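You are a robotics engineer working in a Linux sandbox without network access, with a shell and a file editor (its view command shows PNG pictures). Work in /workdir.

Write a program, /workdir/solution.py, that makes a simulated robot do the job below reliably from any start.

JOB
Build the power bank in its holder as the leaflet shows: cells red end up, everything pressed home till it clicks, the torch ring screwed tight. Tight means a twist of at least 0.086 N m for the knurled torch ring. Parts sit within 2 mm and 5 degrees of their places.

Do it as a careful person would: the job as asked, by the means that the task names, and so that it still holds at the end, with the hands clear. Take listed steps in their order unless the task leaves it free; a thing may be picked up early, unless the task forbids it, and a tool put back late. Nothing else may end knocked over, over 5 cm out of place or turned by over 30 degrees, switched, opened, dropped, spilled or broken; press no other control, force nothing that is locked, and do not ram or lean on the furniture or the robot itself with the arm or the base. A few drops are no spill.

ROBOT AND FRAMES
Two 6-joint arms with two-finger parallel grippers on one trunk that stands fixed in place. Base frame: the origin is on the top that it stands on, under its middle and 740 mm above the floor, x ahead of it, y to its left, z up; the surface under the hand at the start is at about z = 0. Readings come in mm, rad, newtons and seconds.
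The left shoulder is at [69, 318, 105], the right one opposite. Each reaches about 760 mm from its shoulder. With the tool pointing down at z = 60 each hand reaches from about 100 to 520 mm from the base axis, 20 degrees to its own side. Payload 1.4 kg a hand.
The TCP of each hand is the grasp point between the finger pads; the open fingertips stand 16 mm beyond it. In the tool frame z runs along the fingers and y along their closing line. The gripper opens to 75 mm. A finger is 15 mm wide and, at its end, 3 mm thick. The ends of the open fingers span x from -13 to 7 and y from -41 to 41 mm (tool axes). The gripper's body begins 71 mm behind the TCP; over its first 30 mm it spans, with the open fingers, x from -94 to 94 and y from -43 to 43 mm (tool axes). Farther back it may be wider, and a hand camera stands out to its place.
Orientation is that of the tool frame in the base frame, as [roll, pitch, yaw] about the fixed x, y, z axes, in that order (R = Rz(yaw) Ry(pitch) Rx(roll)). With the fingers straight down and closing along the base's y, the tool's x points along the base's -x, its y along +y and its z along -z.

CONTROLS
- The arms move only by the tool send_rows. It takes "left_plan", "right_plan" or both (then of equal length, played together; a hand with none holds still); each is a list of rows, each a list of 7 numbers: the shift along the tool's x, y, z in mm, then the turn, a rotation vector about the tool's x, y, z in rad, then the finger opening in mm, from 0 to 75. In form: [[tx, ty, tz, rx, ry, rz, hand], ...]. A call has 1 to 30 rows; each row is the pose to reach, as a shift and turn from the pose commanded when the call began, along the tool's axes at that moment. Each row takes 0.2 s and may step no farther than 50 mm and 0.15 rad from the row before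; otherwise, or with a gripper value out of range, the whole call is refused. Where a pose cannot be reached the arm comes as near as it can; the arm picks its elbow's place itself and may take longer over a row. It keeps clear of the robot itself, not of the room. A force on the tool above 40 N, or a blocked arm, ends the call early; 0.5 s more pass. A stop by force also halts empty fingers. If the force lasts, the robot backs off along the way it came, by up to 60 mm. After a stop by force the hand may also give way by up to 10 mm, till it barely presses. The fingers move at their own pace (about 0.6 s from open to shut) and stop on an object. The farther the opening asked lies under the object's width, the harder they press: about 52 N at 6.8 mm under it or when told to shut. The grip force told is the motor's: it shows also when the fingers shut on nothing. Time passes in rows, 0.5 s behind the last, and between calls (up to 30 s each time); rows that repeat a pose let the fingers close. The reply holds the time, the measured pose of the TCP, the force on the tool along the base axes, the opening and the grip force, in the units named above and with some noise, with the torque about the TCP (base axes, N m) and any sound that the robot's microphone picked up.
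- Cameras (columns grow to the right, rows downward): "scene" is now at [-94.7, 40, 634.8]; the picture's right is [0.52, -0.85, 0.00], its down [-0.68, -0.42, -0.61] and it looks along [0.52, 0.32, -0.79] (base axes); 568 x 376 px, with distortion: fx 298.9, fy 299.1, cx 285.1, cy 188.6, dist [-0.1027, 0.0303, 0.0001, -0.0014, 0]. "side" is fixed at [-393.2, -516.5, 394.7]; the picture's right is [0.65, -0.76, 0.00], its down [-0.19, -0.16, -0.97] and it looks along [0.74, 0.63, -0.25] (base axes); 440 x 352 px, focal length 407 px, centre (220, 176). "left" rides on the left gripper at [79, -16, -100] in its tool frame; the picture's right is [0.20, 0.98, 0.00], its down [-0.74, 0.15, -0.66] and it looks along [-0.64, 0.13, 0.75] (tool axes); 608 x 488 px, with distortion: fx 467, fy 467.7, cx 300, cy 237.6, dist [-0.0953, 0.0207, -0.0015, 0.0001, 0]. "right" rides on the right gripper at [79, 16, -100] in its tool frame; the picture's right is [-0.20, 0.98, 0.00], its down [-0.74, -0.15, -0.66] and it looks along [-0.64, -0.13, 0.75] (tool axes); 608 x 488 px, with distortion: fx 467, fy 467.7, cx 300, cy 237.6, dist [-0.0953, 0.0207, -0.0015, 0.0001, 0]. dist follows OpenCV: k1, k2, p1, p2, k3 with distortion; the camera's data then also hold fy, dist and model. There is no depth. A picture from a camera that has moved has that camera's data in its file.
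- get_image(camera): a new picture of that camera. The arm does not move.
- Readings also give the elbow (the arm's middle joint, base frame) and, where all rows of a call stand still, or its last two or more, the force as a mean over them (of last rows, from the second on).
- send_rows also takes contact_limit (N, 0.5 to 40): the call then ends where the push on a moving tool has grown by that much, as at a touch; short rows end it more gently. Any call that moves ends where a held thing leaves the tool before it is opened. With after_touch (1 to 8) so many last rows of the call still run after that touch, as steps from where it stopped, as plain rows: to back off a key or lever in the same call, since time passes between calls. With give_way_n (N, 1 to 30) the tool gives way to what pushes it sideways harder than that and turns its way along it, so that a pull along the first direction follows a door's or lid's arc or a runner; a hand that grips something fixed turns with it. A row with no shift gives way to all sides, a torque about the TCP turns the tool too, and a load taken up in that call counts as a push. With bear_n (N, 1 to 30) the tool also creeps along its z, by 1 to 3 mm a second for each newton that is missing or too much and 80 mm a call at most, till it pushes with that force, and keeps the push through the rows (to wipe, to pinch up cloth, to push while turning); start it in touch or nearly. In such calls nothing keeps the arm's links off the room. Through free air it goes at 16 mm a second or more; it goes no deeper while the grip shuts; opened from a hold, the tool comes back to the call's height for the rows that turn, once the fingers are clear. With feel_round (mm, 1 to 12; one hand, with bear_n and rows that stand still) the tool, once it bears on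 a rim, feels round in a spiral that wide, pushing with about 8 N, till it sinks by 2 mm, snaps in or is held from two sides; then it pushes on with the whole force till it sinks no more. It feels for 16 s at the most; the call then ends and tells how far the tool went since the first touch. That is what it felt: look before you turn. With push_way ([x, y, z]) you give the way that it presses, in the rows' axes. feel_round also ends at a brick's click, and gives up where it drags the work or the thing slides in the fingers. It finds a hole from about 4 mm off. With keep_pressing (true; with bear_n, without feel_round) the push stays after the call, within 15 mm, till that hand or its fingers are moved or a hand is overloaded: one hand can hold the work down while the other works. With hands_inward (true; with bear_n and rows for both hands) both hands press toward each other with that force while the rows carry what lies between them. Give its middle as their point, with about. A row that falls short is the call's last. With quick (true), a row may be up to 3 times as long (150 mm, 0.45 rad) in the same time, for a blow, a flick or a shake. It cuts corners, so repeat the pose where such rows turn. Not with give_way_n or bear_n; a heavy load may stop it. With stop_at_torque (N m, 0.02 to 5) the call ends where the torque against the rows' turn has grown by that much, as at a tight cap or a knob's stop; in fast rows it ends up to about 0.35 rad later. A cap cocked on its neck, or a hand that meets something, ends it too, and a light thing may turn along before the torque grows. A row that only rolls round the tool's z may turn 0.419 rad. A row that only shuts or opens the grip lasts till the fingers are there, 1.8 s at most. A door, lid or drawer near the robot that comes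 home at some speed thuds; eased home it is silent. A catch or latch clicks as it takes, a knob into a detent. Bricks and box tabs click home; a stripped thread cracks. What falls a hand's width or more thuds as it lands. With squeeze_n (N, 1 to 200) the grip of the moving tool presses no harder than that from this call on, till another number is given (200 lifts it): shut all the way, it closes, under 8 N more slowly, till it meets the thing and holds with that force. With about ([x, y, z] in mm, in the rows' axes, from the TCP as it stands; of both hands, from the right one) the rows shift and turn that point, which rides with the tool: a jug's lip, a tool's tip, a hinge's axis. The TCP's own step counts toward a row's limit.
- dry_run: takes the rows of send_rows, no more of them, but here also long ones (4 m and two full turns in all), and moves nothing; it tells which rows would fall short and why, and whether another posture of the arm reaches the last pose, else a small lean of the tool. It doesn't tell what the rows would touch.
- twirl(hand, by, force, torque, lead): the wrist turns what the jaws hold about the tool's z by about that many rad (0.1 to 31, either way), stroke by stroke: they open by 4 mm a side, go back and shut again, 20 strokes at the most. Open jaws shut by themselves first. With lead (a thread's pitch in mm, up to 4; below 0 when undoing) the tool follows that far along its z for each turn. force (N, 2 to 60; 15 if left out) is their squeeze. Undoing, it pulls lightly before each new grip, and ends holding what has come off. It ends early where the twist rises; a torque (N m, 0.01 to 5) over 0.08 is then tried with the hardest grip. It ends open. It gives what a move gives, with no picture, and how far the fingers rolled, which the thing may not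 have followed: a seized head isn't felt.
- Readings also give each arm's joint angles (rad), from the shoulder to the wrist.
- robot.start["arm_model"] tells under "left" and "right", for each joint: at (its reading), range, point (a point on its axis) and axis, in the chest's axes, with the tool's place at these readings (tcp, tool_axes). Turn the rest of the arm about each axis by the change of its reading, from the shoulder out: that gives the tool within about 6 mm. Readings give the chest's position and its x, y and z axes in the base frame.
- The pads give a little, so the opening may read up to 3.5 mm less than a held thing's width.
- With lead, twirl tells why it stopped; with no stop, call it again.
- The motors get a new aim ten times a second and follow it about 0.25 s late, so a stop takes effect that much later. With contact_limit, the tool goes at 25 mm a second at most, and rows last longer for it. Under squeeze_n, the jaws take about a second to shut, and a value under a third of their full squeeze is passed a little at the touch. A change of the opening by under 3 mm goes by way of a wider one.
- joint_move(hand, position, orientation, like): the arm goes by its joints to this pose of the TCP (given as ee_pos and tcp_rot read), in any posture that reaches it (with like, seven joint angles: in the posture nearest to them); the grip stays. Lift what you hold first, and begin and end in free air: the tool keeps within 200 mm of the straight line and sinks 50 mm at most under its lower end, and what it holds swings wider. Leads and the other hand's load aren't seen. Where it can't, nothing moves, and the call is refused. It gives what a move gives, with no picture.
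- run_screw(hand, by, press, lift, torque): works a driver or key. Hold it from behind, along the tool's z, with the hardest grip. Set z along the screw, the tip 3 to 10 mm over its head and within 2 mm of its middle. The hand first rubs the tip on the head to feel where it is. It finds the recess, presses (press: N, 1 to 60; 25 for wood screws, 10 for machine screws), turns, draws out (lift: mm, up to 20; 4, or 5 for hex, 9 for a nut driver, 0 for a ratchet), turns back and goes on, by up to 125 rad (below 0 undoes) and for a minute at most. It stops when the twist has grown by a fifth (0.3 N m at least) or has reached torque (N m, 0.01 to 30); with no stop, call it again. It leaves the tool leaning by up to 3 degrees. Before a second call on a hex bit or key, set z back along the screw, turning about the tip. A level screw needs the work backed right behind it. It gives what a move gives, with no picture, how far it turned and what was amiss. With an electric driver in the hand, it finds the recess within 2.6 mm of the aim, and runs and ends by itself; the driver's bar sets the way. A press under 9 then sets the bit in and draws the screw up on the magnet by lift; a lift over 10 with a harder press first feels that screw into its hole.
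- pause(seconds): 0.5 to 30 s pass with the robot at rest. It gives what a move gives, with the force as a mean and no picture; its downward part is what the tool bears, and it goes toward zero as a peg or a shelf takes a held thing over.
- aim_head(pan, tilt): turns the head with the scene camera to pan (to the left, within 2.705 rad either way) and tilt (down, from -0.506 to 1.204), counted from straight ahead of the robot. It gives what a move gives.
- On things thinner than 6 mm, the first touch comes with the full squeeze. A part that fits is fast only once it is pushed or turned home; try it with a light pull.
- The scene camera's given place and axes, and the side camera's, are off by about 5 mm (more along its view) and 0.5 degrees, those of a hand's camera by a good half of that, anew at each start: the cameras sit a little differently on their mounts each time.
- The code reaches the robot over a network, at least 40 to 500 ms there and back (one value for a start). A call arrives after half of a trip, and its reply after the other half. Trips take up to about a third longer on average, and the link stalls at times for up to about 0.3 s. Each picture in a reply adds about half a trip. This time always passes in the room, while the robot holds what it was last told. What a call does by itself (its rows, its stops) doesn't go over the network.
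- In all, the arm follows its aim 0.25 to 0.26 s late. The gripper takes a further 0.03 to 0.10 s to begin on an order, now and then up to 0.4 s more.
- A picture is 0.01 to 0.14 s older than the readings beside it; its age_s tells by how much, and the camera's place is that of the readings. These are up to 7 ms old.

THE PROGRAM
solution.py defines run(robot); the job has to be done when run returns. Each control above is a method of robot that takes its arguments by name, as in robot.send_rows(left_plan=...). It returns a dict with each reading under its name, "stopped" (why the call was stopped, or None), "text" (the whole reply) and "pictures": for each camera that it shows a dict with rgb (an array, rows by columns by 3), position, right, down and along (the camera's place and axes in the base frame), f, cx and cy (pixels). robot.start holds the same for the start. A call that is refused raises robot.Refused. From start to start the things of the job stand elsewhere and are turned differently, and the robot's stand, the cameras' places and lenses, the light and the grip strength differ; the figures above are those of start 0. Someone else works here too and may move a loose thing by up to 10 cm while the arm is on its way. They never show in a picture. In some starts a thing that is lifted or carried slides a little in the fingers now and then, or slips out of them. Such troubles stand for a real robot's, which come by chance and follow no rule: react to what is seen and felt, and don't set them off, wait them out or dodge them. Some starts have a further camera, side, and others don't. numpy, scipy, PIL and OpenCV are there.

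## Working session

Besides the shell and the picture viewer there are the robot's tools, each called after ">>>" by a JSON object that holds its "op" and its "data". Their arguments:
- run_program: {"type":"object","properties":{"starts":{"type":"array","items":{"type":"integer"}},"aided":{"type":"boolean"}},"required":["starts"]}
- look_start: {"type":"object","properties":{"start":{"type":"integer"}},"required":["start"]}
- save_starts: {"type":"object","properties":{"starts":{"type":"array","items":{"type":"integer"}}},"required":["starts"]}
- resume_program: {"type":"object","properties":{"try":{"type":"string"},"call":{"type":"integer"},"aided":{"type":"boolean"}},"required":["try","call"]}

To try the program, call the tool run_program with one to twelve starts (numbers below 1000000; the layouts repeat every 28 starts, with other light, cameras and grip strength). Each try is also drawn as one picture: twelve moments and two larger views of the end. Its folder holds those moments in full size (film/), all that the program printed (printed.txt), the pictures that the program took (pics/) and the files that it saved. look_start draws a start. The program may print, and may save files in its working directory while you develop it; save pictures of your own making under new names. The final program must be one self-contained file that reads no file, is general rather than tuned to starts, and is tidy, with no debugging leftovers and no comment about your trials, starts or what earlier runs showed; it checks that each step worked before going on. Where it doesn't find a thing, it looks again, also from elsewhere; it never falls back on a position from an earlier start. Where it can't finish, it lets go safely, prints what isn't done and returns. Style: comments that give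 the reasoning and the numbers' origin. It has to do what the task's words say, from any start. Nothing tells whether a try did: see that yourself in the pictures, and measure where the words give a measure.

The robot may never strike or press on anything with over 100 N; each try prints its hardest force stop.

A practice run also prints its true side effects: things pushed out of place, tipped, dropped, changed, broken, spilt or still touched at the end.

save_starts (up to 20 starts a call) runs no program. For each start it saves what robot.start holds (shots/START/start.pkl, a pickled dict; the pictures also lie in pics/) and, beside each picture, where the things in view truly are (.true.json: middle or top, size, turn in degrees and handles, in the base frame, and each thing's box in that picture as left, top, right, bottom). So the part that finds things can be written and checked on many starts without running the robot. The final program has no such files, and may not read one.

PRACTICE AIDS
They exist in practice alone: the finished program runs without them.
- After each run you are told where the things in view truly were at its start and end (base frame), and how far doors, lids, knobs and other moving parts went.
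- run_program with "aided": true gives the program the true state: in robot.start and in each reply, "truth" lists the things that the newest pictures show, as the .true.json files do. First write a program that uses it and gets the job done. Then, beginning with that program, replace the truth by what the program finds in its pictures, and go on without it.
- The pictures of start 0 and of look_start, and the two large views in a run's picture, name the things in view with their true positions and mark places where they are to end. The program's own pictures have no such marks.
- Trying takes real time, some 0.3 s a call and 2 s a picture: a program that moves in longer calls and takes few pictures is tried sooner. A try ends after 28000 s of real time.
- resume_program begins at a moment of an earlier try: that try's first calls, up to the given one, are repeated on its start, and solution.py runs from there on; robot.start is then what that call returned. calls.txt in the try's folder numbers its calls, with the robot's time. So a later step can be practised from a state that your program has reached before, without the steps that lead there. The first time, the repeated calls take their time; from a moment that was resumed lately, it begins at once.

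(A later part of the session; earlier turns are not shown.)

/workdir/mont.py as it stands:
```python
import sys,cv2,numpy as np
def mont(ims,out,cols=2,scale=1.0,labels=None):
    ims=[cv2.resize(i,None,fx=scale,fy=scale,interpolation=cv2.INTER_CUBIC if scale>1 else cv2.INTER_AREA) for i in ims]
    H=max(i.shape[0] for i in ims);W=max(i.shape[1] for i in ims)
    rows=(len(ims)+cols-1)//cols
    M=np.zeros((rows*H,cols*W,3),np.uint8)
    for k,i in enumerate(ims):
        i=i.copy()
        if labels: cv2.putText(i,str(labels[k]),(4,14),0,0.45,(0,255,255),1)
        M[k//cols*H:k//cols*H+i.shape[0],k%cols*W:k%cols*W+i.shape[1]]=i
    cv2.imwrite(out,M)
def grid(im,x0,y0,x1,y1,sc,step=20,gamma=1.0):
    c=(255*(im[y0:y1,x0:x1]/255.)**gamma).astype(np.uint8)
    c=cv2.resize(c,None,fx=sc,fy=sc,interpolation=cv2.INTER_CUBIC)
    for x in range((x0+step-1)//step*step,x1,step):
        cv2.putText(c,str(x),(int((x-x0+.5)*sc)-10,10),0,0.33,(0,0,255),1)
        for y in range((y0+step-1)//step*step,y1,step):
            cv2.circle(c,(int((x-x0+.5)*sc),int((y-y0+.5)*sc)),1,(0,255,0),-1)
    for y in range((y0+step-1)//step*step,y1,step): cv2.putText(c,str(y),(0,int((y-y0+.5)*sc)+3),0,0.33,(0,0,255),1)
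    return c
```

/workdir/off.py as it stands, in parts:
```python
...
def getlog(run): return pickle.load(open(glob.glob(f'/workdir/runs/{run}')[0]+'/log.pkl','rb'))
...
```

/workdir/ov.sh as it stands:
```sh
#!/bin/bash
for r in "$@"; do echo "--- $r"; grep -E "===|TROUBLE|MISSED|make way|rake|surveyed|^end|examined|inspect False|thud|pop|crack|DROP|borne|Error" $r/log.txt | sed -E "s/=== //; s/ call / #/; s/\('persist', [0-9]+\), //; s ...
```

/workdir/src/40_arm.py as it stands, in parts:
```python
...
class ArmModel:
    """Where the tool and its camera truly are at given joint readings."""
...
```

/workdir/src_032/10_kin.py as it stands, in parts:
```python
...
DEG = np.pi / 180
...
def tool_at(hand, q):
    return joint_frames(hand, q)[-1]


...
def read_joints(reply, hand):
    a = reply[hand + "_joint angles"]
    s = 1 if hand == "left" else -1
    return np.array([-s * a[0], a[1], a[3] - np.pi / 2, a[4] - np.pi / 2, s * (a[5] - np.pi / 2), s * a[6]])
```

```bash
cd /workdir; cp -r src src_033; ./ov.sh runs/033_start54; ./ov.sh runs/033_start38 | cut -c1-4500; ./ov.sh runs/033_start44 | cut -c1-3500
```

```text
--- runs/033_start54
 surveyed [1, 1, 1, 1, 1, 1, 1, 2, 10, 0, 1, 1]|blue t 154 #89|DROP [305.91 670.25 39.96]|TROUBLE dropped [put_in, 2266, put_in, 2079, fetch, 2263]|TROUBLE the fingers missed the blue [put_in, 2266, put_in, 2079, fetch, 2260, fetch, 1901, take, 1818, pick, 1721]| make way blue|TROUBLE the blue cannot be gripped where it lies [put_in, 2266, put_in, 2079, fetch, 2260, fetch, 1905, make_way, 1869]| make way blue|TROUBLE the blue cannot be gripped where it lies [put_in, 2266, put_in, 2079, fetch, 2260, fetch, 1905, make_way, 1869]| make way blue|TROUBLE the blue cannot be gripped where it lies [put_in, 2266, put_in, 2079, fetch, 2260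, fetch, 1905, make_way, 1869]| make way blue|TROUBLE the blue cannot be gripped where it lies [put_in, 2266, put_in, 2079, fetch, 2260, fetch, 1905, make_way, 1869]| make way blue|TROUBLE the blue cannot be gripped where it lies [put_in, 2266, put_in, 2079, fetch, 2260, fetch, 1905, make_way, 1869]| make way blue|TROUBLE the blue cannot be gripped where it lies [put_in, 2266, put_in, 2079, fetch, 2260, fetch, 1905, make_way, 1869]|TROUBLE: GAVE UP| log"===", steps[0].kind.name, "t", self.busy.reply["clock"], "call", self.robot.n #D|AttributeError: NoneType object has no attribute reply|end 146 calls 348 s, cpu 77|
--- runs/033_start38
 surveyed [1, 1, 1, 1, 1, 1, 1, 2, 10, 0, 1, 1]|blue t 118 #71|DROP [326.79 594.82 36.01]|TROUBLE dropped [put_in, 2266, put_in, 2079, fetch, 2263]|grey t 181 #112|DROP [209.73 280.02 94.55]|TROUBLE dropped [put_in, 2266, put_in, 2079, fetch, 2263]|cell t 264 #162|cell t 313 #190|cell t 352 #212|cell t 391 #234|cell t 431 #258|cell t 472 #282|cell t 521 #310|cell t 568 #337|cell t 611 #362|cell t 652 #387|orange t 700 #416|DROP [429.6 10.77 25.33]|TROUBLE dropped [put_in, 2266, put_in, 2079, fetch, 2263]|TROUBLE a pose is out of reach [put_in, 2266, put_in, 2077, right_cells, 2112, touch, 2007, straight, 878, joints, 791]|red t 822 #488|DROP [402.1 588.38 36.96]|TROUBLE dropped [put_in, 2266, put_in, 2079, fetch, 2263]| MISSED|board t 904 #542|DROP [187.14 566.31 27.2 ]|TROUBLE dropped [put_in, 2266, put_in, 2079, fetch, 2263]|sleeve t 967 #589| make way sleeve|DROP [432.8 351.19 21.58]|TROUBLE dropped [put_in, 2266, put_in, 2079, fetch, 2263]|cover t 1111 #670|DROP [204.88 423.97 112.95]| # 686 send_rows {heard: thud}|TROUBLE dropped [put_in, 2266, put_in, 2079, fetch, 2263]|7x MISSED|reflector t 1263 #764| inspect False [108.75 202.52 -1.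 0.07 -0.22 0.01] moved [0. 0. 0.] things 4| surveyed [1]| make way reflector|TROUBLE the arm was stopped: stopped in row 12 left hand: the arm was blocked arm near the robots body; the commanded pose is now the measured one [pu| make way reflector|TROUBLE the arm was stopped: stopped in row 11 left hand: the arm was blocked arm near the robots body; the commanded pose is now the measured one [pu| make way reflector|TROUBLE the arm was stopped: stopped in row 12 left hand: the arm was blocked arm near the robots body; the commanded pose is now the measured one [pu| make way reflector|TROUBLE the arm was stopped: stopped in row 13 left hand: the arm was blocked arm near the robots body; the commanded pose is now the measured one [pu| make way reflector|TROUBLE the arm was stopped: stopped in row 11 left hand: the arm was blocked arm near the robots body; the commanded pose is now the measured one [pu| make way reflector|TROUBLE the arm was stopped: stopped in row 11 left hand: the arm was blocked arm near the robots body; the commanded pose is now the measured one [pu| make way reflector|TROUBLE the arm was stopped: stopped in row 11 left hand: the arm was blocked arm near the robots body; the commanded pose is now the measured one [pu| make way reflector|TROUBLE the arm was stopped: stopped in row 12 left hand: the arm was blocked arm near the robots body; the commanded pose is now the measured one [pu|TROUBLE: GAVE UP| log"===", steps[0].kind.name, "t", self.busy.reply["clock"], "call", self.robot.n #D|AttributeError: NoneType object has no attribute reply|end 1945 calls 2960 s, cpu 209|
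--- runs/033_start44
 surveyed [1, 1, 1, 1, 1, 1, 1, 2, 10, 0, 1, 1]|blue t 162 #84|DROP [276. 552.93 36.66]|TROUBLE dropped [put_in, 2266, put_in, 2079, fetch, 2263]|grey t 234 #130|DROP [117.2 481.24 94.4 ]| # 145 send_rows {heard: thud}|TROUBLE dropped [put_in, 2266, put_in, 2079, fetch, 2263]|TROUBLE the arm was stopped: stopped in row 11 left hand: the held thing left the tool; the commanded pose is now the measured one [put_in, 2266, put_| inspect False [215.1 332.2 0. 0. 0. 88.37] moved [0. 0. 0.] things 20|cell t 347 #197|cell t 405 #225|cell t 455 #250|cell t 495 #272|cell t 552 #301|cell t 594 #324|cell t 645 #351| # 368 send_rows {heard: pop}|12x MISSED|TROUBLE the cell does not go in [put_in, 2266, put_in, 2082, set_in, 2063, enter, 1998]|12x MISSED|TROUBLE the cell does not go in [put_in, 2266, put_in, 2082, set_in, 2063, enter, 1998]|TROUBLE the cell does not sit in its place [put_in, 2266, put_in, 2102]|3x MISSED|TROUBLE the cell does not sit in its place [put_in, 2266, put_in, 2102]|TROUBLE a pose is out of reach [put_in, 2266, put_in, 2082, set_in, 2063, enter, 1989, push, 1013, joints, 791]| inspect False [302.84 315.3 -12.55 0.51 -1.11 -0.09] moved [0. 0. 0.] things 10|12x MISSED|TROUBLE the cell does not go in [put_in, 2266, put_in, 2082, set_in, 2063, enter, 1998]|12x MISSED|TROUBLE the cell does not go in [put_in, 2266, put_in, 2082, set_in, 2063, enter, 1998]|12x MISSED|TROUBLE the cell does not go in [put_in, 2266, put_in, 2082, set_in, 2063, enter, 1998]|TROUBLE: GAVE UP| log"===", steps[0].kind.name, "t", self.busy.reply["clock"], "call", self.robot.n #D|AttributeError: NoneType object has no attribute reply|end 1416 calls 5972 s, cpu 120|
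```

```bash
cd /workdir; awk '/=== grey/,/pop/' runs/033_start44/log.txt | grep -v dry_run | cut -c1-190 | head -150
```

```text
=== grey cell spacer t 234.6 call 130
 inspect True [115.06 482.45  -0.22   0.09  -0.14  74.69] moved [ 1.04 -0.45  1.47] things 20
 grip 2.2 left [-3.32  0.    6.85  0.   10.    0.  ] 60.0 q [ 72.94   5.29  35.05 -29.7   -0.36   2.97]
 close 0.98 183 [-0.93  0.05  0.69 -0.09  0.71  0.1 ]
 lined 0 [-0.63  0.73 -0.02]
 lined 0 [-0.7   0.49 -0.07]
 at [ 0.62 -0.77  0.66  0.09 -0.22 -0.04]
 held 0.95 156 [ 0.62 -0.04  0.13 -0.2  -0.07  0.11] 43.1
DROP [117.2  481.24  94.4 ]
   # 145 send_rows {'heard': 'thud'}
TROUBLE dropped [('persist', 2182), ('put_in', 2266), ('put_in', 2079), ('fetch', 2263)]
 inspect True [117.08 481.95   0.05   0.32   0.05  74.9 ] moved [-0.58  1.23  0.05] things 20
 grip 2.2 left [-3.32  0.    6.85  0.   10.    0.  ] 60.0 q [ 72.35   5.33  34.96 -29.61  -0.23   3.82]
 close 1.0 186 [-1.03 -1.56  0.58 -0.37  0.63 -0.43]
 lined 0 [ 0.47  0.13 -0.2 ]
 lined 0 [ 0.52 -0.28 -0.19]
 at [-0.21  0.6  -0.09  0.06  0.07 -0.18]
 held 0.95 156 [ 0.51  0.03 -0.11 -0.07  0.09  0.35] 42.8
   # 164 send_rows {'stopped': 'stopped in row 11 (left hand): the held thing left the tool; the commanded pose is now the measured one', 'stopped in row 11 (left hand)': 'the held thing lef
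TROUBLE the arm was stopped: stopped in row 11 (left hand): the held thing left the tool; the commanded pose is now the measured one [('persist', 2182), ('put_in', 2266), ('put_in', 2082), (
 inspect False [215.1  332.2    0.     0.     0.    88.37] moved [0. 0. 0.] things 20
 inspect True [193.18 408.    12.19 -15.35   1.04  75.64] moved [0.64 0.54 0.12] things 20
 grip 4.6 left [11.68  0.    6.85  0.   10.    0.  ] 60.0 q [ 59.45   8.36  34.2  -25.62 -15.71  14.81]
 close 0.97 161 [-0.92 -0.04  0.73  0.18  0.56  0.08]
 lined 0 [ 0.36 -0.12 -0.24]
 at [ 0.09  0.48  0.13  0.18 -0.4  -0.12]
 held 0.96 142 [ 1.3   0.03  0.58 -0.14 -0.29 -0.17] 43.1
 held 0.99 146 [-0.06 -0.01  0.12  0.01  0.11  0.04] 43.1
 fix 1.0 40 [ 0.73 -0.37 -0.27 -0.01 -0.14 -0.  ] sd [0.25 0.04 0.17]
 lined 1 [ 0.48 -0.09  0.09]
 entered [-1.23  1.   -3.2   1.32  1.03 -0.09] False
 pushed 12 [-1.32  0.69  1.48  1.19  1.16 -0.27] False
 pushed 18.0 [-1.1   0.73  1.69  0.88  1.27 -0.43] False
 lined 0 [-0.68  0.92  0.18]
   # 194 send_rows {'heard': 'snap'}
 pressed [ 9.16 -0.25 23.97] to [ 8.88  0.45 22.98] True
 fix 0.92 141 [ 0.6  -0.78 -0.06 -0.15 -0.02  0.1 ] sd [0.09 0.04 0.16]
 measure grey cell spacer 0.99 [-0.81 -0.54  1.07 -0.06  0.51 -0.13] [([215.0, 330.0, 18.0], 90.0, 0)]
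=== cell t 347.8 call 197
 inspect True [171.85 171.05   5.11   0.55  -0.25   0.  ] moved [ 2.23  1.4  -0.31] things 19
 grip 0.7 left [ 0.   0.  58.5  0.   0.   0. ] 34.0 q [-60.27 -15.75  38.45 -20.91  -0.92 -58.35]
 close 0.96 54 [-0.53 -0.04 -0.31 -0.09  0.17 -0.01]
 lined 0 [-0.25 -0.41 -0.3 ]
 at [ 0.51 -0.05  0.08 -0.1  -0.01 -0.3 ]
 held 0.85 58 [ 1.48 -0.98  0.48 -0.87 -1.45 -0.  ] 16.5
 held 0.87 59 [-0.22  0.28 -0.11  0.24  0.21 -0.  ] 16.5
 fix 0.97 150 [ 1.19  0.28 -0.35  0.52 -0.18  0.29] sd [0.1  0.06 0.22]
 lined 4 [-0.56 -0.89  0.26]
 entered [-0.8   0.48 -2.88  0.36  0.67 -0.23] False
   # 224 send_rows {'heard': 'snap'}
 pushed 16 [-1.03  0.38  0.79  0.41  0.82 -0.  ] True
=== cell t 405.9 call 225
 inspect True [252.35 108.57   5.16  -0.3    0.42  -0.01] moved [-0.29  0.43  0.69] things 18
 grip 0.7 left [ 0.   0.  58.5  0.   0.   0. ] 34.0 q [-47.16  10.47  13.3  -22.37  -2.   -26.38]
 close 1.0 56 [-0.64  1.43 -0.51  0.2   0.73  0.  ]
 lined 0 [-0.8  -0.16 -0.32]
 at [ 0.06  0.82  0.47  0.09 -0.17 -0.32]
 held 0.83 57 [ 1.3  -0.87 -0.49 -0.77 -0.68 -0.  ] 16.7
 held 0.9 62 [ 0.41  0.21 -0.58  0.07 -0.04  0.  ] 16.7
 fix 0.95 154 [-0.15  0.57  0.54 -0.42  0.36 -0.28] sd [0.11 0.06 0.2 ]
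 lined 3 [-0.53 -0.27 -0.55]
 entered [ 0.57 -0.99 -3.82  0.76 -0.13  0.57] False
   # 249 send_rows {'heard': 'snap'}
 pushed 16 [-0.05 -0.76 -1.19  0.92  0.05  0.43] True
=== cell t 455.9 call 250
 inspect True [436.61 346.12   1.36  -0.74  -0.37   0.  ] moved [ 0.94 -0.6   3.3 ] things 17
 grip 1.1 left [ 0.   0.  58.5  0.   0.   0. ] 34.0 q [ 14.27  24.14  -3.28 -19.72  -1.38  92.01]
 close 1.0 56 [-0.95 -0.22 -0.28 -0.27  0.1  -0.01]
 lined 0 [0.65 0.26 0.11]
 at [ 0.09  0.63  0.17 -0.29 -0.01  0.11]
 held 0.87 62 [ 2.43  0.19 -0.59  0.11 -1.03  0.  ] 17.0
 held 0.9 64 [-0.08 -0.23 -0.32 -0.23  0.22  0.01] 17.0
 fix 0.93 175 [ 0.36 -0.04 -0.27  0.32  0.03 -0.02] sd [0.1  0.05 0.15]
 lined 3 [-0.24  0.35  0.07]
 entered [-1.15  0.58 -2.46  0.44  0.76 -0.09] False
   # 271 send_rows {'heard': 'snap'}
 pushed 16 [-1.26  0.75 -0.04  0.38  0.74 -0.13] True
=== cell t 495.7 call 272
 inspect True [247.86  70.1    5.58   0.37  -0.08   0.03] moved [0.57 0.58 0.48] things 16
 grip 0.9 left [ 0.   0.  58.5  0.   0.   0. ] 34.0 q [-52.63  16.61   5.58 -20.63  -1.21 -20.97]
 close 1.0 56 [-1.16  0.45 -0.4  -0.25  0.35 -0.  ]
 lined 1 [-0.88 -0.07 -0.05]
 at [-0.22  0.74 -0.75 -0.54 -0.12 -0.05]
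 held 0.79 56 [ 1.73 -2.21 -0.11 -2.04 -0.67 -0.  ] 16.9
 held 0.96 68 [ 0.5   0.14 -0.72  0.05 -0.05 -0.  ] 16.9
 fix 0.84 140 [-0.76  0.16  0.87 -0.44  0.34 -0.38] sd [0.12 0.05 0.17]
 lined 4 [-0.4  -0.84 -0.52]
 entered [ 0.89  0.11 -3.45  0.95 -0.14  0.52] False
   # 300 send_rows {'heard': 'snap'}
 pushed 16 [ 0.55  1.   -1.59  1.19 -0.06  0.63] True
=== cell t 552.7 call 301
 inspect True [242.29  29.96   5.51  -0.3    0.56   0.  ] moved [-0.28  0.25  1.11] things 15
 grip 1.1 left [ 0.   0.  58.5  0.   0.   0. ] 34.0 q [-48.28  19.71   1.58 -19.87  -2.27  49.63]
 close 1.0 56 [ 0.68  0.06 -0.19 -0.2  -0.07 -0.  ]
 lined 0 [-0.2  -0.81  0.22]
 at [-0.2   0.68 -0.43 -0.22 -0.08  0.22]
 held 0.9 64 [ 0.07 -0.91 -0.24 -0.81 -0.3  -0.  ] 16.8
 held 0.61 43 [-2.73  7.8   3.11  7.07  1.01 -0.02] 16.8
 fix 0.92 84 [-0.89 -0.07 -0.65 -0.18  0.36 -0.21] sd [0.16 0.09 0.31]
 lined 3 [ 0.54 -0.18  0.11]
 entered [-1.14 -0.37 -2.81 -1.15  0.61 -0.06] False
   # 323 send_rows {'heard': 'snap'}
 pushed 16 [-1.72 -1.23  0.26 -1.27  0.69 -0.01] True
=== cell t 594.4 call 324
 inspect True [172.65 212.4    4.67   0.78  -0.14   0.01] moved [1.83 2.38 0.43] things 14
 grip 2.3 left [ 0.   0.  58.5  0.   0.   0. ] 34.0 q [-51.31 -21.43  42.29 -18.97  -0.91 -52.38]
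 close 1.0 56 [-0.42 -0.49 -0.41 -0.14  0.36  0.  ]
 lined 0 [-0.28  0.38 -0.  ]
 at [-0.27  0.31  0.53  0.19  0.25 -0.  ]
 held 0.83 60 [ 2.48 -0.47 -0.96 -0.56 -1.21  0.  ] 17.0
 held 0.79 57 [-0.37  0.01  0.76  0.06 -0.09 -0.  ] 17.0
 fix 0.94 87 [ 0.85 -0.06  0.11 -0.25  0.08 -0.08] sd [0.13 0.07 0.25]
 lined 3 [-0.28 -0.38 -0.14]
 entered [-0.41  0.14 -3.01  0.73 -0.4   0.11] False
 lined 0 [-0.37 -0.97 -0.  ]
   # 351 send_rows {'heard': 'snap'}
 pressed [42.47  9.99 83.23] to [42.97 10.69 77.53] True
=== cell t 645.5 call 351
 inspect True [ 26.06 126.43   1.62  -0.02   0.94  -0.  ] moved [ 1.45  1.51 -1.16] things 13
 grip 1.7 left [ 0.   0.  58.5  0.   0.   0. ] 34.0 q [-83.4  -17.79  40.27 -21.65  -3.01  69.78]
 close 1.0 56 [ 0.3   0.24 -0.44  0.05 -0.07 -0.01]
 lined 0 [ 0.77  0.15 -0.28]
 at [ 0.72 -0.16  0.75 -0.26  0.15 -0.29]
 held 0.94 66 [ 0.51 -0.36 -0.6  -0.33 -0.94  0.  ] 16.8
   # 368 send_rows {'heard': 'pop'}
```

View /workdir/runs/033_start44/film.png

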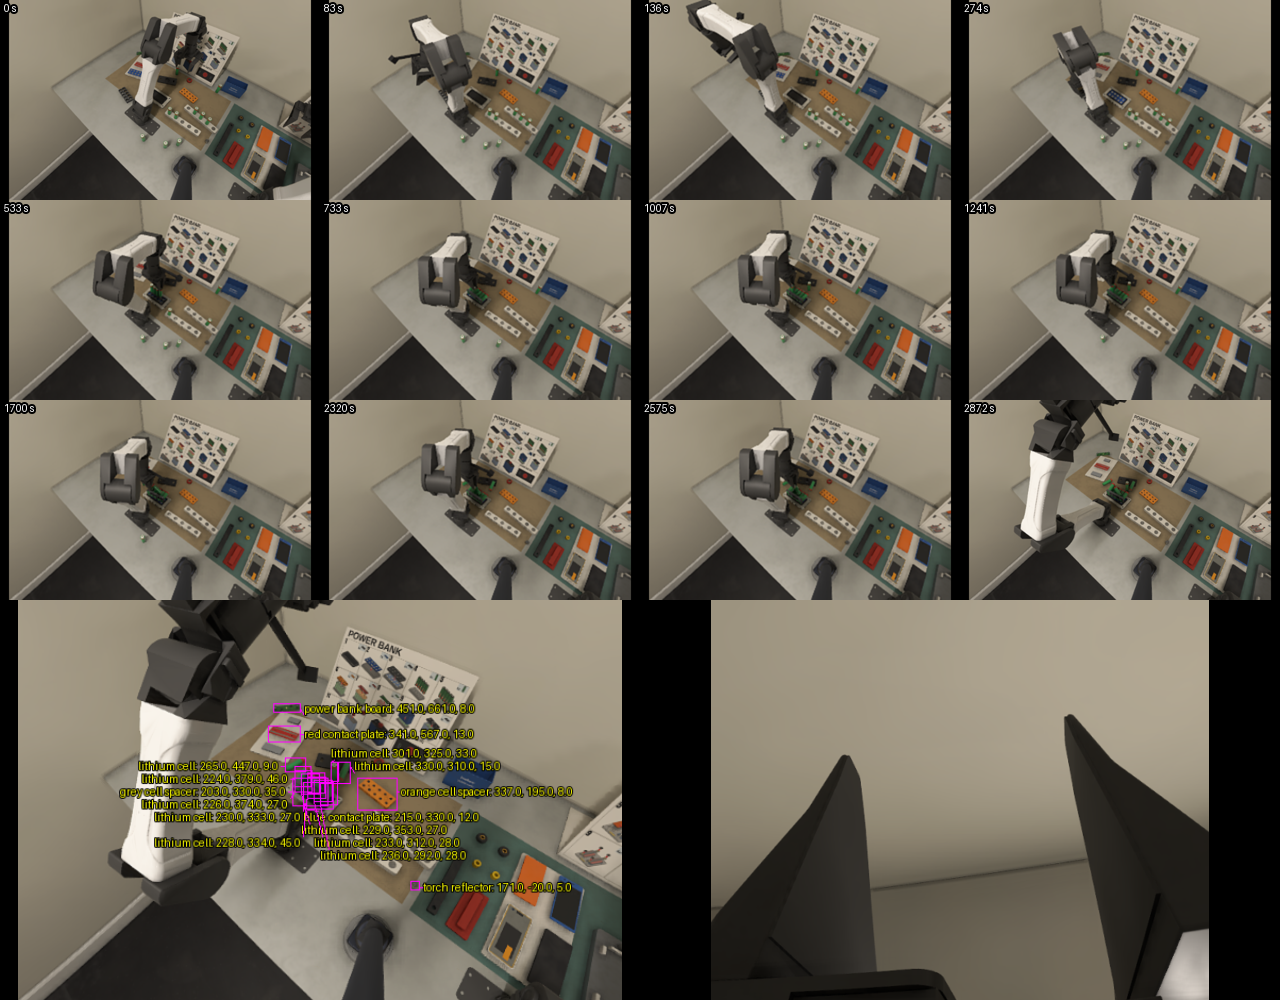

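```bash
cd /workdir; awk '/=== cell t 645/,0' runs/033_start44/log.txt | cut -c1-250 | head -24; cat > t50.py <<'EOF'
from off import *
L,V=getlog('033_start44')
for n,name,k,r in L:
    if 358<=n<=370:
        print(n,name,round(r.get('clock',0),1), read_joints(r,'left')/DEG if 'left_joint angles' in r else '', r.get('left_ee_pos'), r.get('left_ft_force'),r.get('heard'), r['follow'][0]/DEG if 'follow' in r else '')
        if name=='get_image': print('    ',[(t['name'][:6],t['centre'],t['tilt']) for t in r.get('truth',[]) if abs(t['centre'][1]-330)<70])
EOF
python3 t50.py; grep errors runs/033_start44/log.txt
```

```text
=== cell t 645.5 call 351
 inspect True [ 26.06 126.43   1.62  -0.02   0.94  -0.  ] moved [ 1.45  1.51 -1.16] things 13
 grip 1.7 left [ 0.   0.  58.5  0.   0.   0. ] 34.0 q [-83.4  -17.79  40.27 -21.65  -3.01  69.78]
 close 1.0 56 [ 0.3   0.24 -0.44  0.05 -0.07 -0.01]
 lined 0 [ 0.77  0.15 -0.28]
 at [ 0.72 -0.16  0.75 -0.26  0.15 -0.29]
 held 0.94 66 [ 0.51 -0.36 -0.6  -0.33 -0.94  0.  ] 16.8
   # 368 send_rows {'heard': 'pop'}
 held 0.46 30 [ 5.92 -5.9   0.66 -5.41 -5.82  0.06] 16.8
 fix 0.28 38 [ 0.28  1.8  -0.2   0.27  0.05  0.31] sd [0.18 0.07 0.31]
 lined 4 [-11.46  20.45   0.24]
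 entered [-22.36 -15.29   8.52  -3.52   5.27  -0.4 ] False
 MISSED
 held 0.42 30 [ 1.21 -1.11  0.04 -1.23 -1.66  0.01] 16.8
 fix 0.22 28 [-2.16  1.28 -0.19  0.28  0.4   0.25] sd [0.24 0.09 0.37]
 lined 4 [-8.27 18.34  0.39]
 entered [-19.8  -11.71   8.06  -2.83   4.31  -0.58] False
 MISSED
 held 0.42 28 [ 4.41 -2.27  0.97 -2.06 -4.61  0.  ] 16.8
 fix 0.25 30 [-0.64  1.26 -0.73  0.29  0.15  0.11] sd [0.25 0.09 0.4 ]
 lined 4 [-5.33 17.2  -0.21]
 entered [-17.87  -8.39   8.1   -2.02   3.9    0.33] False
 MISSED
 held 0.44 32 [-0.28 -0.72 -0.15 -0.85 -0.15  0.02] 16.8
358 send_rows 658.2 [-83.88 -17.99  37.31 -18.21  -3.03  70.42] [28.6, 125.0, 94.4] [-0.5, -0.5, -0.1] None [-83.31 -18.22  37.25 -18.16  -3.01  69.69]
359 get_image 0  None None None 
     [('blue c', [214.0, 330.0, 12.0], 0), ('grey c', [215.0, 330.0, 18.0], 0), ('lithiu', [204.0, 372.0, 45.0], 0), ('lithiu', [226.0, 372.0, 46.0], 2), ('lithiu', [225.0, 330.0, 45.0], 1), ('lithiu', [225.0, 351.0, 45.0], 1), ('lithiu', [225.0, 309.0, 45.0], 0), ('lithiu', [225.0, 288.0, 45.0], 1)]
360 send_rows 660.9 [-83.42 -17.48  40.41 -21.82  -3.03  70.19] [29.9, 125.2, 79.6] [-0.4, 0.1, 0.0] None [-83.39 -17.77  40.35 -21.72  -2.93  69.76]
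361 send_rows 662.2 [-83.31 -17.48  40.41 -21.82  -3.03  69.79] [30.2, 125.3, 79.6] [-0.5, -0.2, 2.1] None 
362 dry_run 0  None None None 
363 send_rows 666.9 [-82.68 -20.23  20.58  -6.69  -3.48  69.21] [32.6, 110.0, 173.3] [0.6, 2.6, -1.2] None [-82.94 -20.37  20.33  -6.64  -3.23  69.34]
364 get_image 0  None None None 
     [('blue c', [214.0, 330.0, 12.0], 0), ('grey c', [215.0, 330.0, 18.0], 0), ('lithiu', [204.0, 372.0, 45.0], 0), ('lithiu', [226.0, 372.0, 46.0], 2), ('lithiu', [225.0, 330.0, 45.0], 1), ('lithiu', [225.0, 351.0, 45.0], 1), ('lithiu', [225.0, 309.0, 45.0], 0), ('lithiu', [225.0, 288.0, 45.0], 1)]
365 dry_run 0  None None None 
366 send_rows 674.5 [ 32.89 -24.69  29.69  -8.12  -5.32  57.93] [213.2, 336.7, 146.4] [-4.9, 1.1, 31.2] None [ 32.82 -21.13  34.95 -11.45  -1.12  57.59]
367 send_rows 677.2 [ 33.52 -22.8   30.61  -7.49 -10.02  56.72] [215.5, 324.9, 143.5] [-4.3, -2.2, 28.0] None [ 33.23 -19.77  35.23 -13.1   -1.1   57.18]
368 send_rows 679.9 [ 33.   -21.49  37.48 -15.17  -6.98  57.01] [215.2, 333.3, 106.7] [1.1, -2.0, -0.6] pop [ 33.26 -22.    37.22 -15.2   -1.1   57.14]
369 get_image 0  None None None 
     [('blue c', [214.0, 331.0, 12.0], 0), ('grey c', [204.0, 332.0, 35.0], 76), ('lithiu', [238.0, 370.0, 49.0], 83), ('lithiu', [242.0, 367.0, 29.0], 82), ('lithiu', [217.0, 344.0, 69.0], 22), ('lithiu', [233.0, 323.0, 29.0], 82), ('lithiu', [238.0, 344.0, 29.0], 83), ('lithiu', [228.0, 304.0, 30.0], 81), ('lithiu', [224.0, 285.0, 30.0], 80)]
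370 send_rows 683.4 [ 32.77 -21.49  37.48 -15.29  -6.81  57.01] [215.1, 333.3, 106.5] [-1.1, -3.3, -0.7] None [ 33.17 -21.51  37.46 -15.33  -1.03  57.  ]
errors left [-0.2  0.1 -0.2 -0.2 -1.  -0.2 -0.9  0.6 -1.2 -0.   0.5 -0.1  0.5  0.2 -0.5 -0.4 -0.1  0.1 -0.2  0.1 -0.7 -0.2 -0.5  0.  -1.3 -0.8  0.3  0.  -0.5  0.3] [215.88 333.22   0.     0.     0.    89.25]
```

```bash
cd /workdir; awk '/=== refl/,0' runs/033_start38/log.txt | grep -v dry_run | cut -c1-420 | head -14; awk '/=== refl/,0' runs/033_start38/log.txt | grep  " grip "; awk '/=== refl/,/TROUBLE/' runs/033_start38/log.txt | grep -c dry_run;  grep errors runs/03[23]_start38/log.txt; cat > t50.py <<'EOF'
from off import *
L,V=getlog('033_start38')
m=ArmModel('left')
for i,(n,name,k,r) in enumerate(L):
    if r.get('stopped') and n>764:
        print(n,name,round(r.get('clock',0),1), read_joints(r,'left')/DEG, r.get('left_ee_pos'), r.get('left_ft_force'),r['left_grip_width'])
o=[]
for run in sorted(glob.glob('runs/03[023]*')):
    if '033_start44' in run: continue
    for n,name,k,r in getlog(run[5:])[0]:
        if 'follow' in r and r['follow'][5]:
            g,q=r['follow'][:2];h=r['follow'][4];d=(tool_at(h,q)-tool_at(h,g))[:3,3];o.append((np.linalg.norm(d),d[2],abs(g-q).max()/DEG,n,tool_at(h,g)[2,3]))
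o=np.array(o);print(len(o),np.percentile(o[:,0],[50,90,99,99.9]));print(o[np.argsort(-o[:,0])[:8]]);print(o[np.argsort(-o[:,1])[:8]]);print(o[np.argsort(-o[:,2])[:8]])
EOF
python3 t50.py
```

```text
=== reflector t 1263.8 call 764
 inspect False [108.75 202.52  -1.     0.07  -0.22   0.01] moved [0. 0. 0.] things 4
 surveyed [1]
 inspect True [110.98 202.19  -3.09  -0.06  -4.29  -0.07] moved [ 2.89 -0.98 -3.04] things 4
 make way reflector
 inspect True [111.87 200.88  -2.82  -0.97  -3.86  -0.12] moved [ 0.89 -1.32  0.27] things 4
 grip 9.2 left [-8.05  0.   10.47  0.   40.    0.  ] 36.0 q [-52.85  18.    38.07 -19.1   -4.93   9.75]
   # 979 send_rows {'stopped': "stopped in row 12 (left hand): the arm was blocked (arm near the robot's body); the commanded pose is now the measured one", 'stopped in row 12 (left hand)': "the arm was blocked (arm near the robot's body); the commanded pose is now the measured one"}
TROUBLE the arm was stopped: stopped in row 12 (left hand): the arm was blocked (arm near the robot's body); the commanded pose is now the measured one [('persist', 2182), ('put_in', 2266), ('put_in', 2079), ('fetch', 2260), ('fetch', 1905), ('make_way', 1861), ('shift_aside', 1830), ('take', 1818), ('pick', 1705), ('travel', 1301), ('travel', 967), ('follow', 866), ('send', 825)]
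 inspect True [111.36 202.3   -3.46  -1.57  -4.79  -0.13] moved [-0.51  1.42 -0.65] things 4
 make way reflector
 inspect True [111.37 200.81  -2.47  -2.63  -4.05  -0.19] moved [ 0.01 -1.5   0.99] things 4
 grip 9.8 left [-8.05  0.   10.47  0.   40.    0.  ] 36.0 q [-52.58  16.42  38.95 -19.78  -5.37   8.93]
   # 1116 send_rows {'stopped': "stopped in row 11 (left hand): the arm was blocked (arm near the robot's body); the commanded pose is now the measured one", 'stopped in row 11 (left hand)': "the arm was blocked (arm near the robot's body); the commanded pose is now the measured one"}
 grip 9.2 left [-8.05  0.   10.47  0.   40.    0.  ] 36.0 q [-52.85  18.    38.07 -19.1   -4.93   9.75]
 grip 9.8 left [-8.05  0.   10.47  0.   40.    0.  ] 36.0 q [-52.58  16.42  38.95 -19.78  -5.37   8.93]
 grip 8.9 left [-8.05  0.   10.47  0.   40.    0.  ] 36.0 q [-52.02  19.    37.43 -17.86  -6.2    7.96]
 grip 9.5 left [-8.05  0.   10.47  0.   40.    0.  ] 36.0 q [-52.82  17.61  38.51 -19.33  -5.05   9.77]
 grip 10.0 left [-8.05  0.   10.47  0.   40.    0.  ] 36.0 q [-52.21  15.84  39.28 -20.21  -5.5    8.52]
 grip 9.5 left [-8.05  0.   10.47  0.   40.    0.  ] 36.0 q [-52.04  17.18  38.56 -19.41  -5.74   8.18]
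 grip 9.5 left [-8.05  0.   10.47  0.   40.    0.  ] 36.0 q [-52.02  17.15  38.57 -19.11  -5.89   8.08]
 grip 9.3 left [-8.05  0.   10.47  0.   40.    0.  ] 36.0 q [-52.08  17.83  38.18 -18.94  -5.86   8.21]
193
runs/032_start38/log.txt:errors left [-0.1 -0.  -0.1 -0.  -0.2 -0.1 -0.4  0.1 -0.7  0.   0.7 -0.8  0.6  0.3  0.5 -0.4  0.  -0.1 -0.1  0.4 -0.4 -0.3 -0.4  0.3 -0.8  0.6  1.2  0.7  0.3  1.1] [314.36 331.18   0.     0.     0.    90.11]
runs/033_start38/log.txt:errors left [-0.1 -0.  -0.1 -0.  -0.2 -0.1 -0.4 -0.1 -0.9  0.1  0.7 -0.9  0.   0.3  0.4 -0.3 -0.  -0.3 -0.1  0.4 -0.3 -0.2 -0.3  0.4 -0.7  0.6  1.2  0.7  0.3  1.1] [314.18 330.85   0.     0.     0.    89.91]
979 send_rows 1356.9 [-53.23  10.77  32.61  -6.69  -4.97  10.03] [109.2, 198.0, 73.7] [0.4, 0.0, -1.5] 35.9
1116 send_rows 1408.4 [-52.31   5.39  33.13  -6.41  -5.2    8.71] [109.9, 199.6, 82.7] [0.8, -1.5, -0.4] 35.7
1257 send_rows 1462.6 [-51.68  10.03  32.38  -5.49  -6.     7.62] [109.4, 199.9, 79.4] [1.1, -0.8, -2.4] 35.8
1398 send_rows 1519.1 [-52.6    9.28  33.3   -6.58  -4.8    9.4 ] [108.8, 201.4, 75.9] [0.3, 0.1, -2.1] 35.9
1549 send_rows 1578.2 [-52.02   6.47  33.42  -6.58  -5.32   8.19] [109.7, 201.4, 80.4] [0.3, -0.1, -1.9] 36.0
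1670 send_rows 1628.1 [-51.8    6.47  33.13  -6.52  -5.6    8.02] [110.4, 199.8, 81.2] [0.7, 0.3, -1.8] 36.0
1799 send_rows 1679.9 [-51.8    6.59  33.01  -6.18  -5.6    7.79] [110.3, 200.1, 82.1] [0.6, -1.3, -0.9] 35.5
1940 send_rows 1736.1 [-51.8   11.97  33.19  -7.61  -5.6    7.91] [110.3, 199.7, 69.0] [-0.2, -1.0, -1.6] 36.2
2325 [ 1.38  3.75 15.15 26.46]
[[ 47.7   45.28   9.21 639.    81.11]
 [ 32.14  26.76   5.95 508.   111.33]
 [ 29.57  10.85   7.3  510.   102.78]
 [ 19.96  19.89   4.7  774.    26.6 ]
 [ 19.93   5.03   4.96 512.    96.45]
 [ 17.04   7.11   5.17 516.    93.51]
 [ 16.75   3.66   4.38 514.    97.76]
 [ 16.55   6.94   5.09 517.    93.39]]
[[ 47.7   45.28   9.21 639.    81.11]
 [ 32.14  26.76   5.95 508.   111.33]
 [ 19.96  19.89   4.7  774.    26.6 ]
 [ 13.25  11.57   2.67 569.   108.43]
 [ 29.57  10.85   7.3  510.   102.78]
 [  8.89   8.23   1.18 746.    50.67]
 [ 17.04   7.11   5.17 516.    93.51]
 [ 16.55   6.94   5.09 517.    93.39]]
[[ 47.7   45.28   9.21 639.    81.11]
 [ 29.57  10.85   7.3  510.   102.78]
 [ 32.14  26.76   5.95 508.   111.33]
 [  4.48   2.17   5.45 778.   510.06]
 [ 17.04   7.11   5.17 516.    93.51]
 [ 16.55   6.94   5.09 517.    93.39]
 [ 19.93   5.03   4.96 512.    96.45]
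 [ 16.2    6.22   4.88 518.    93.45]]
```

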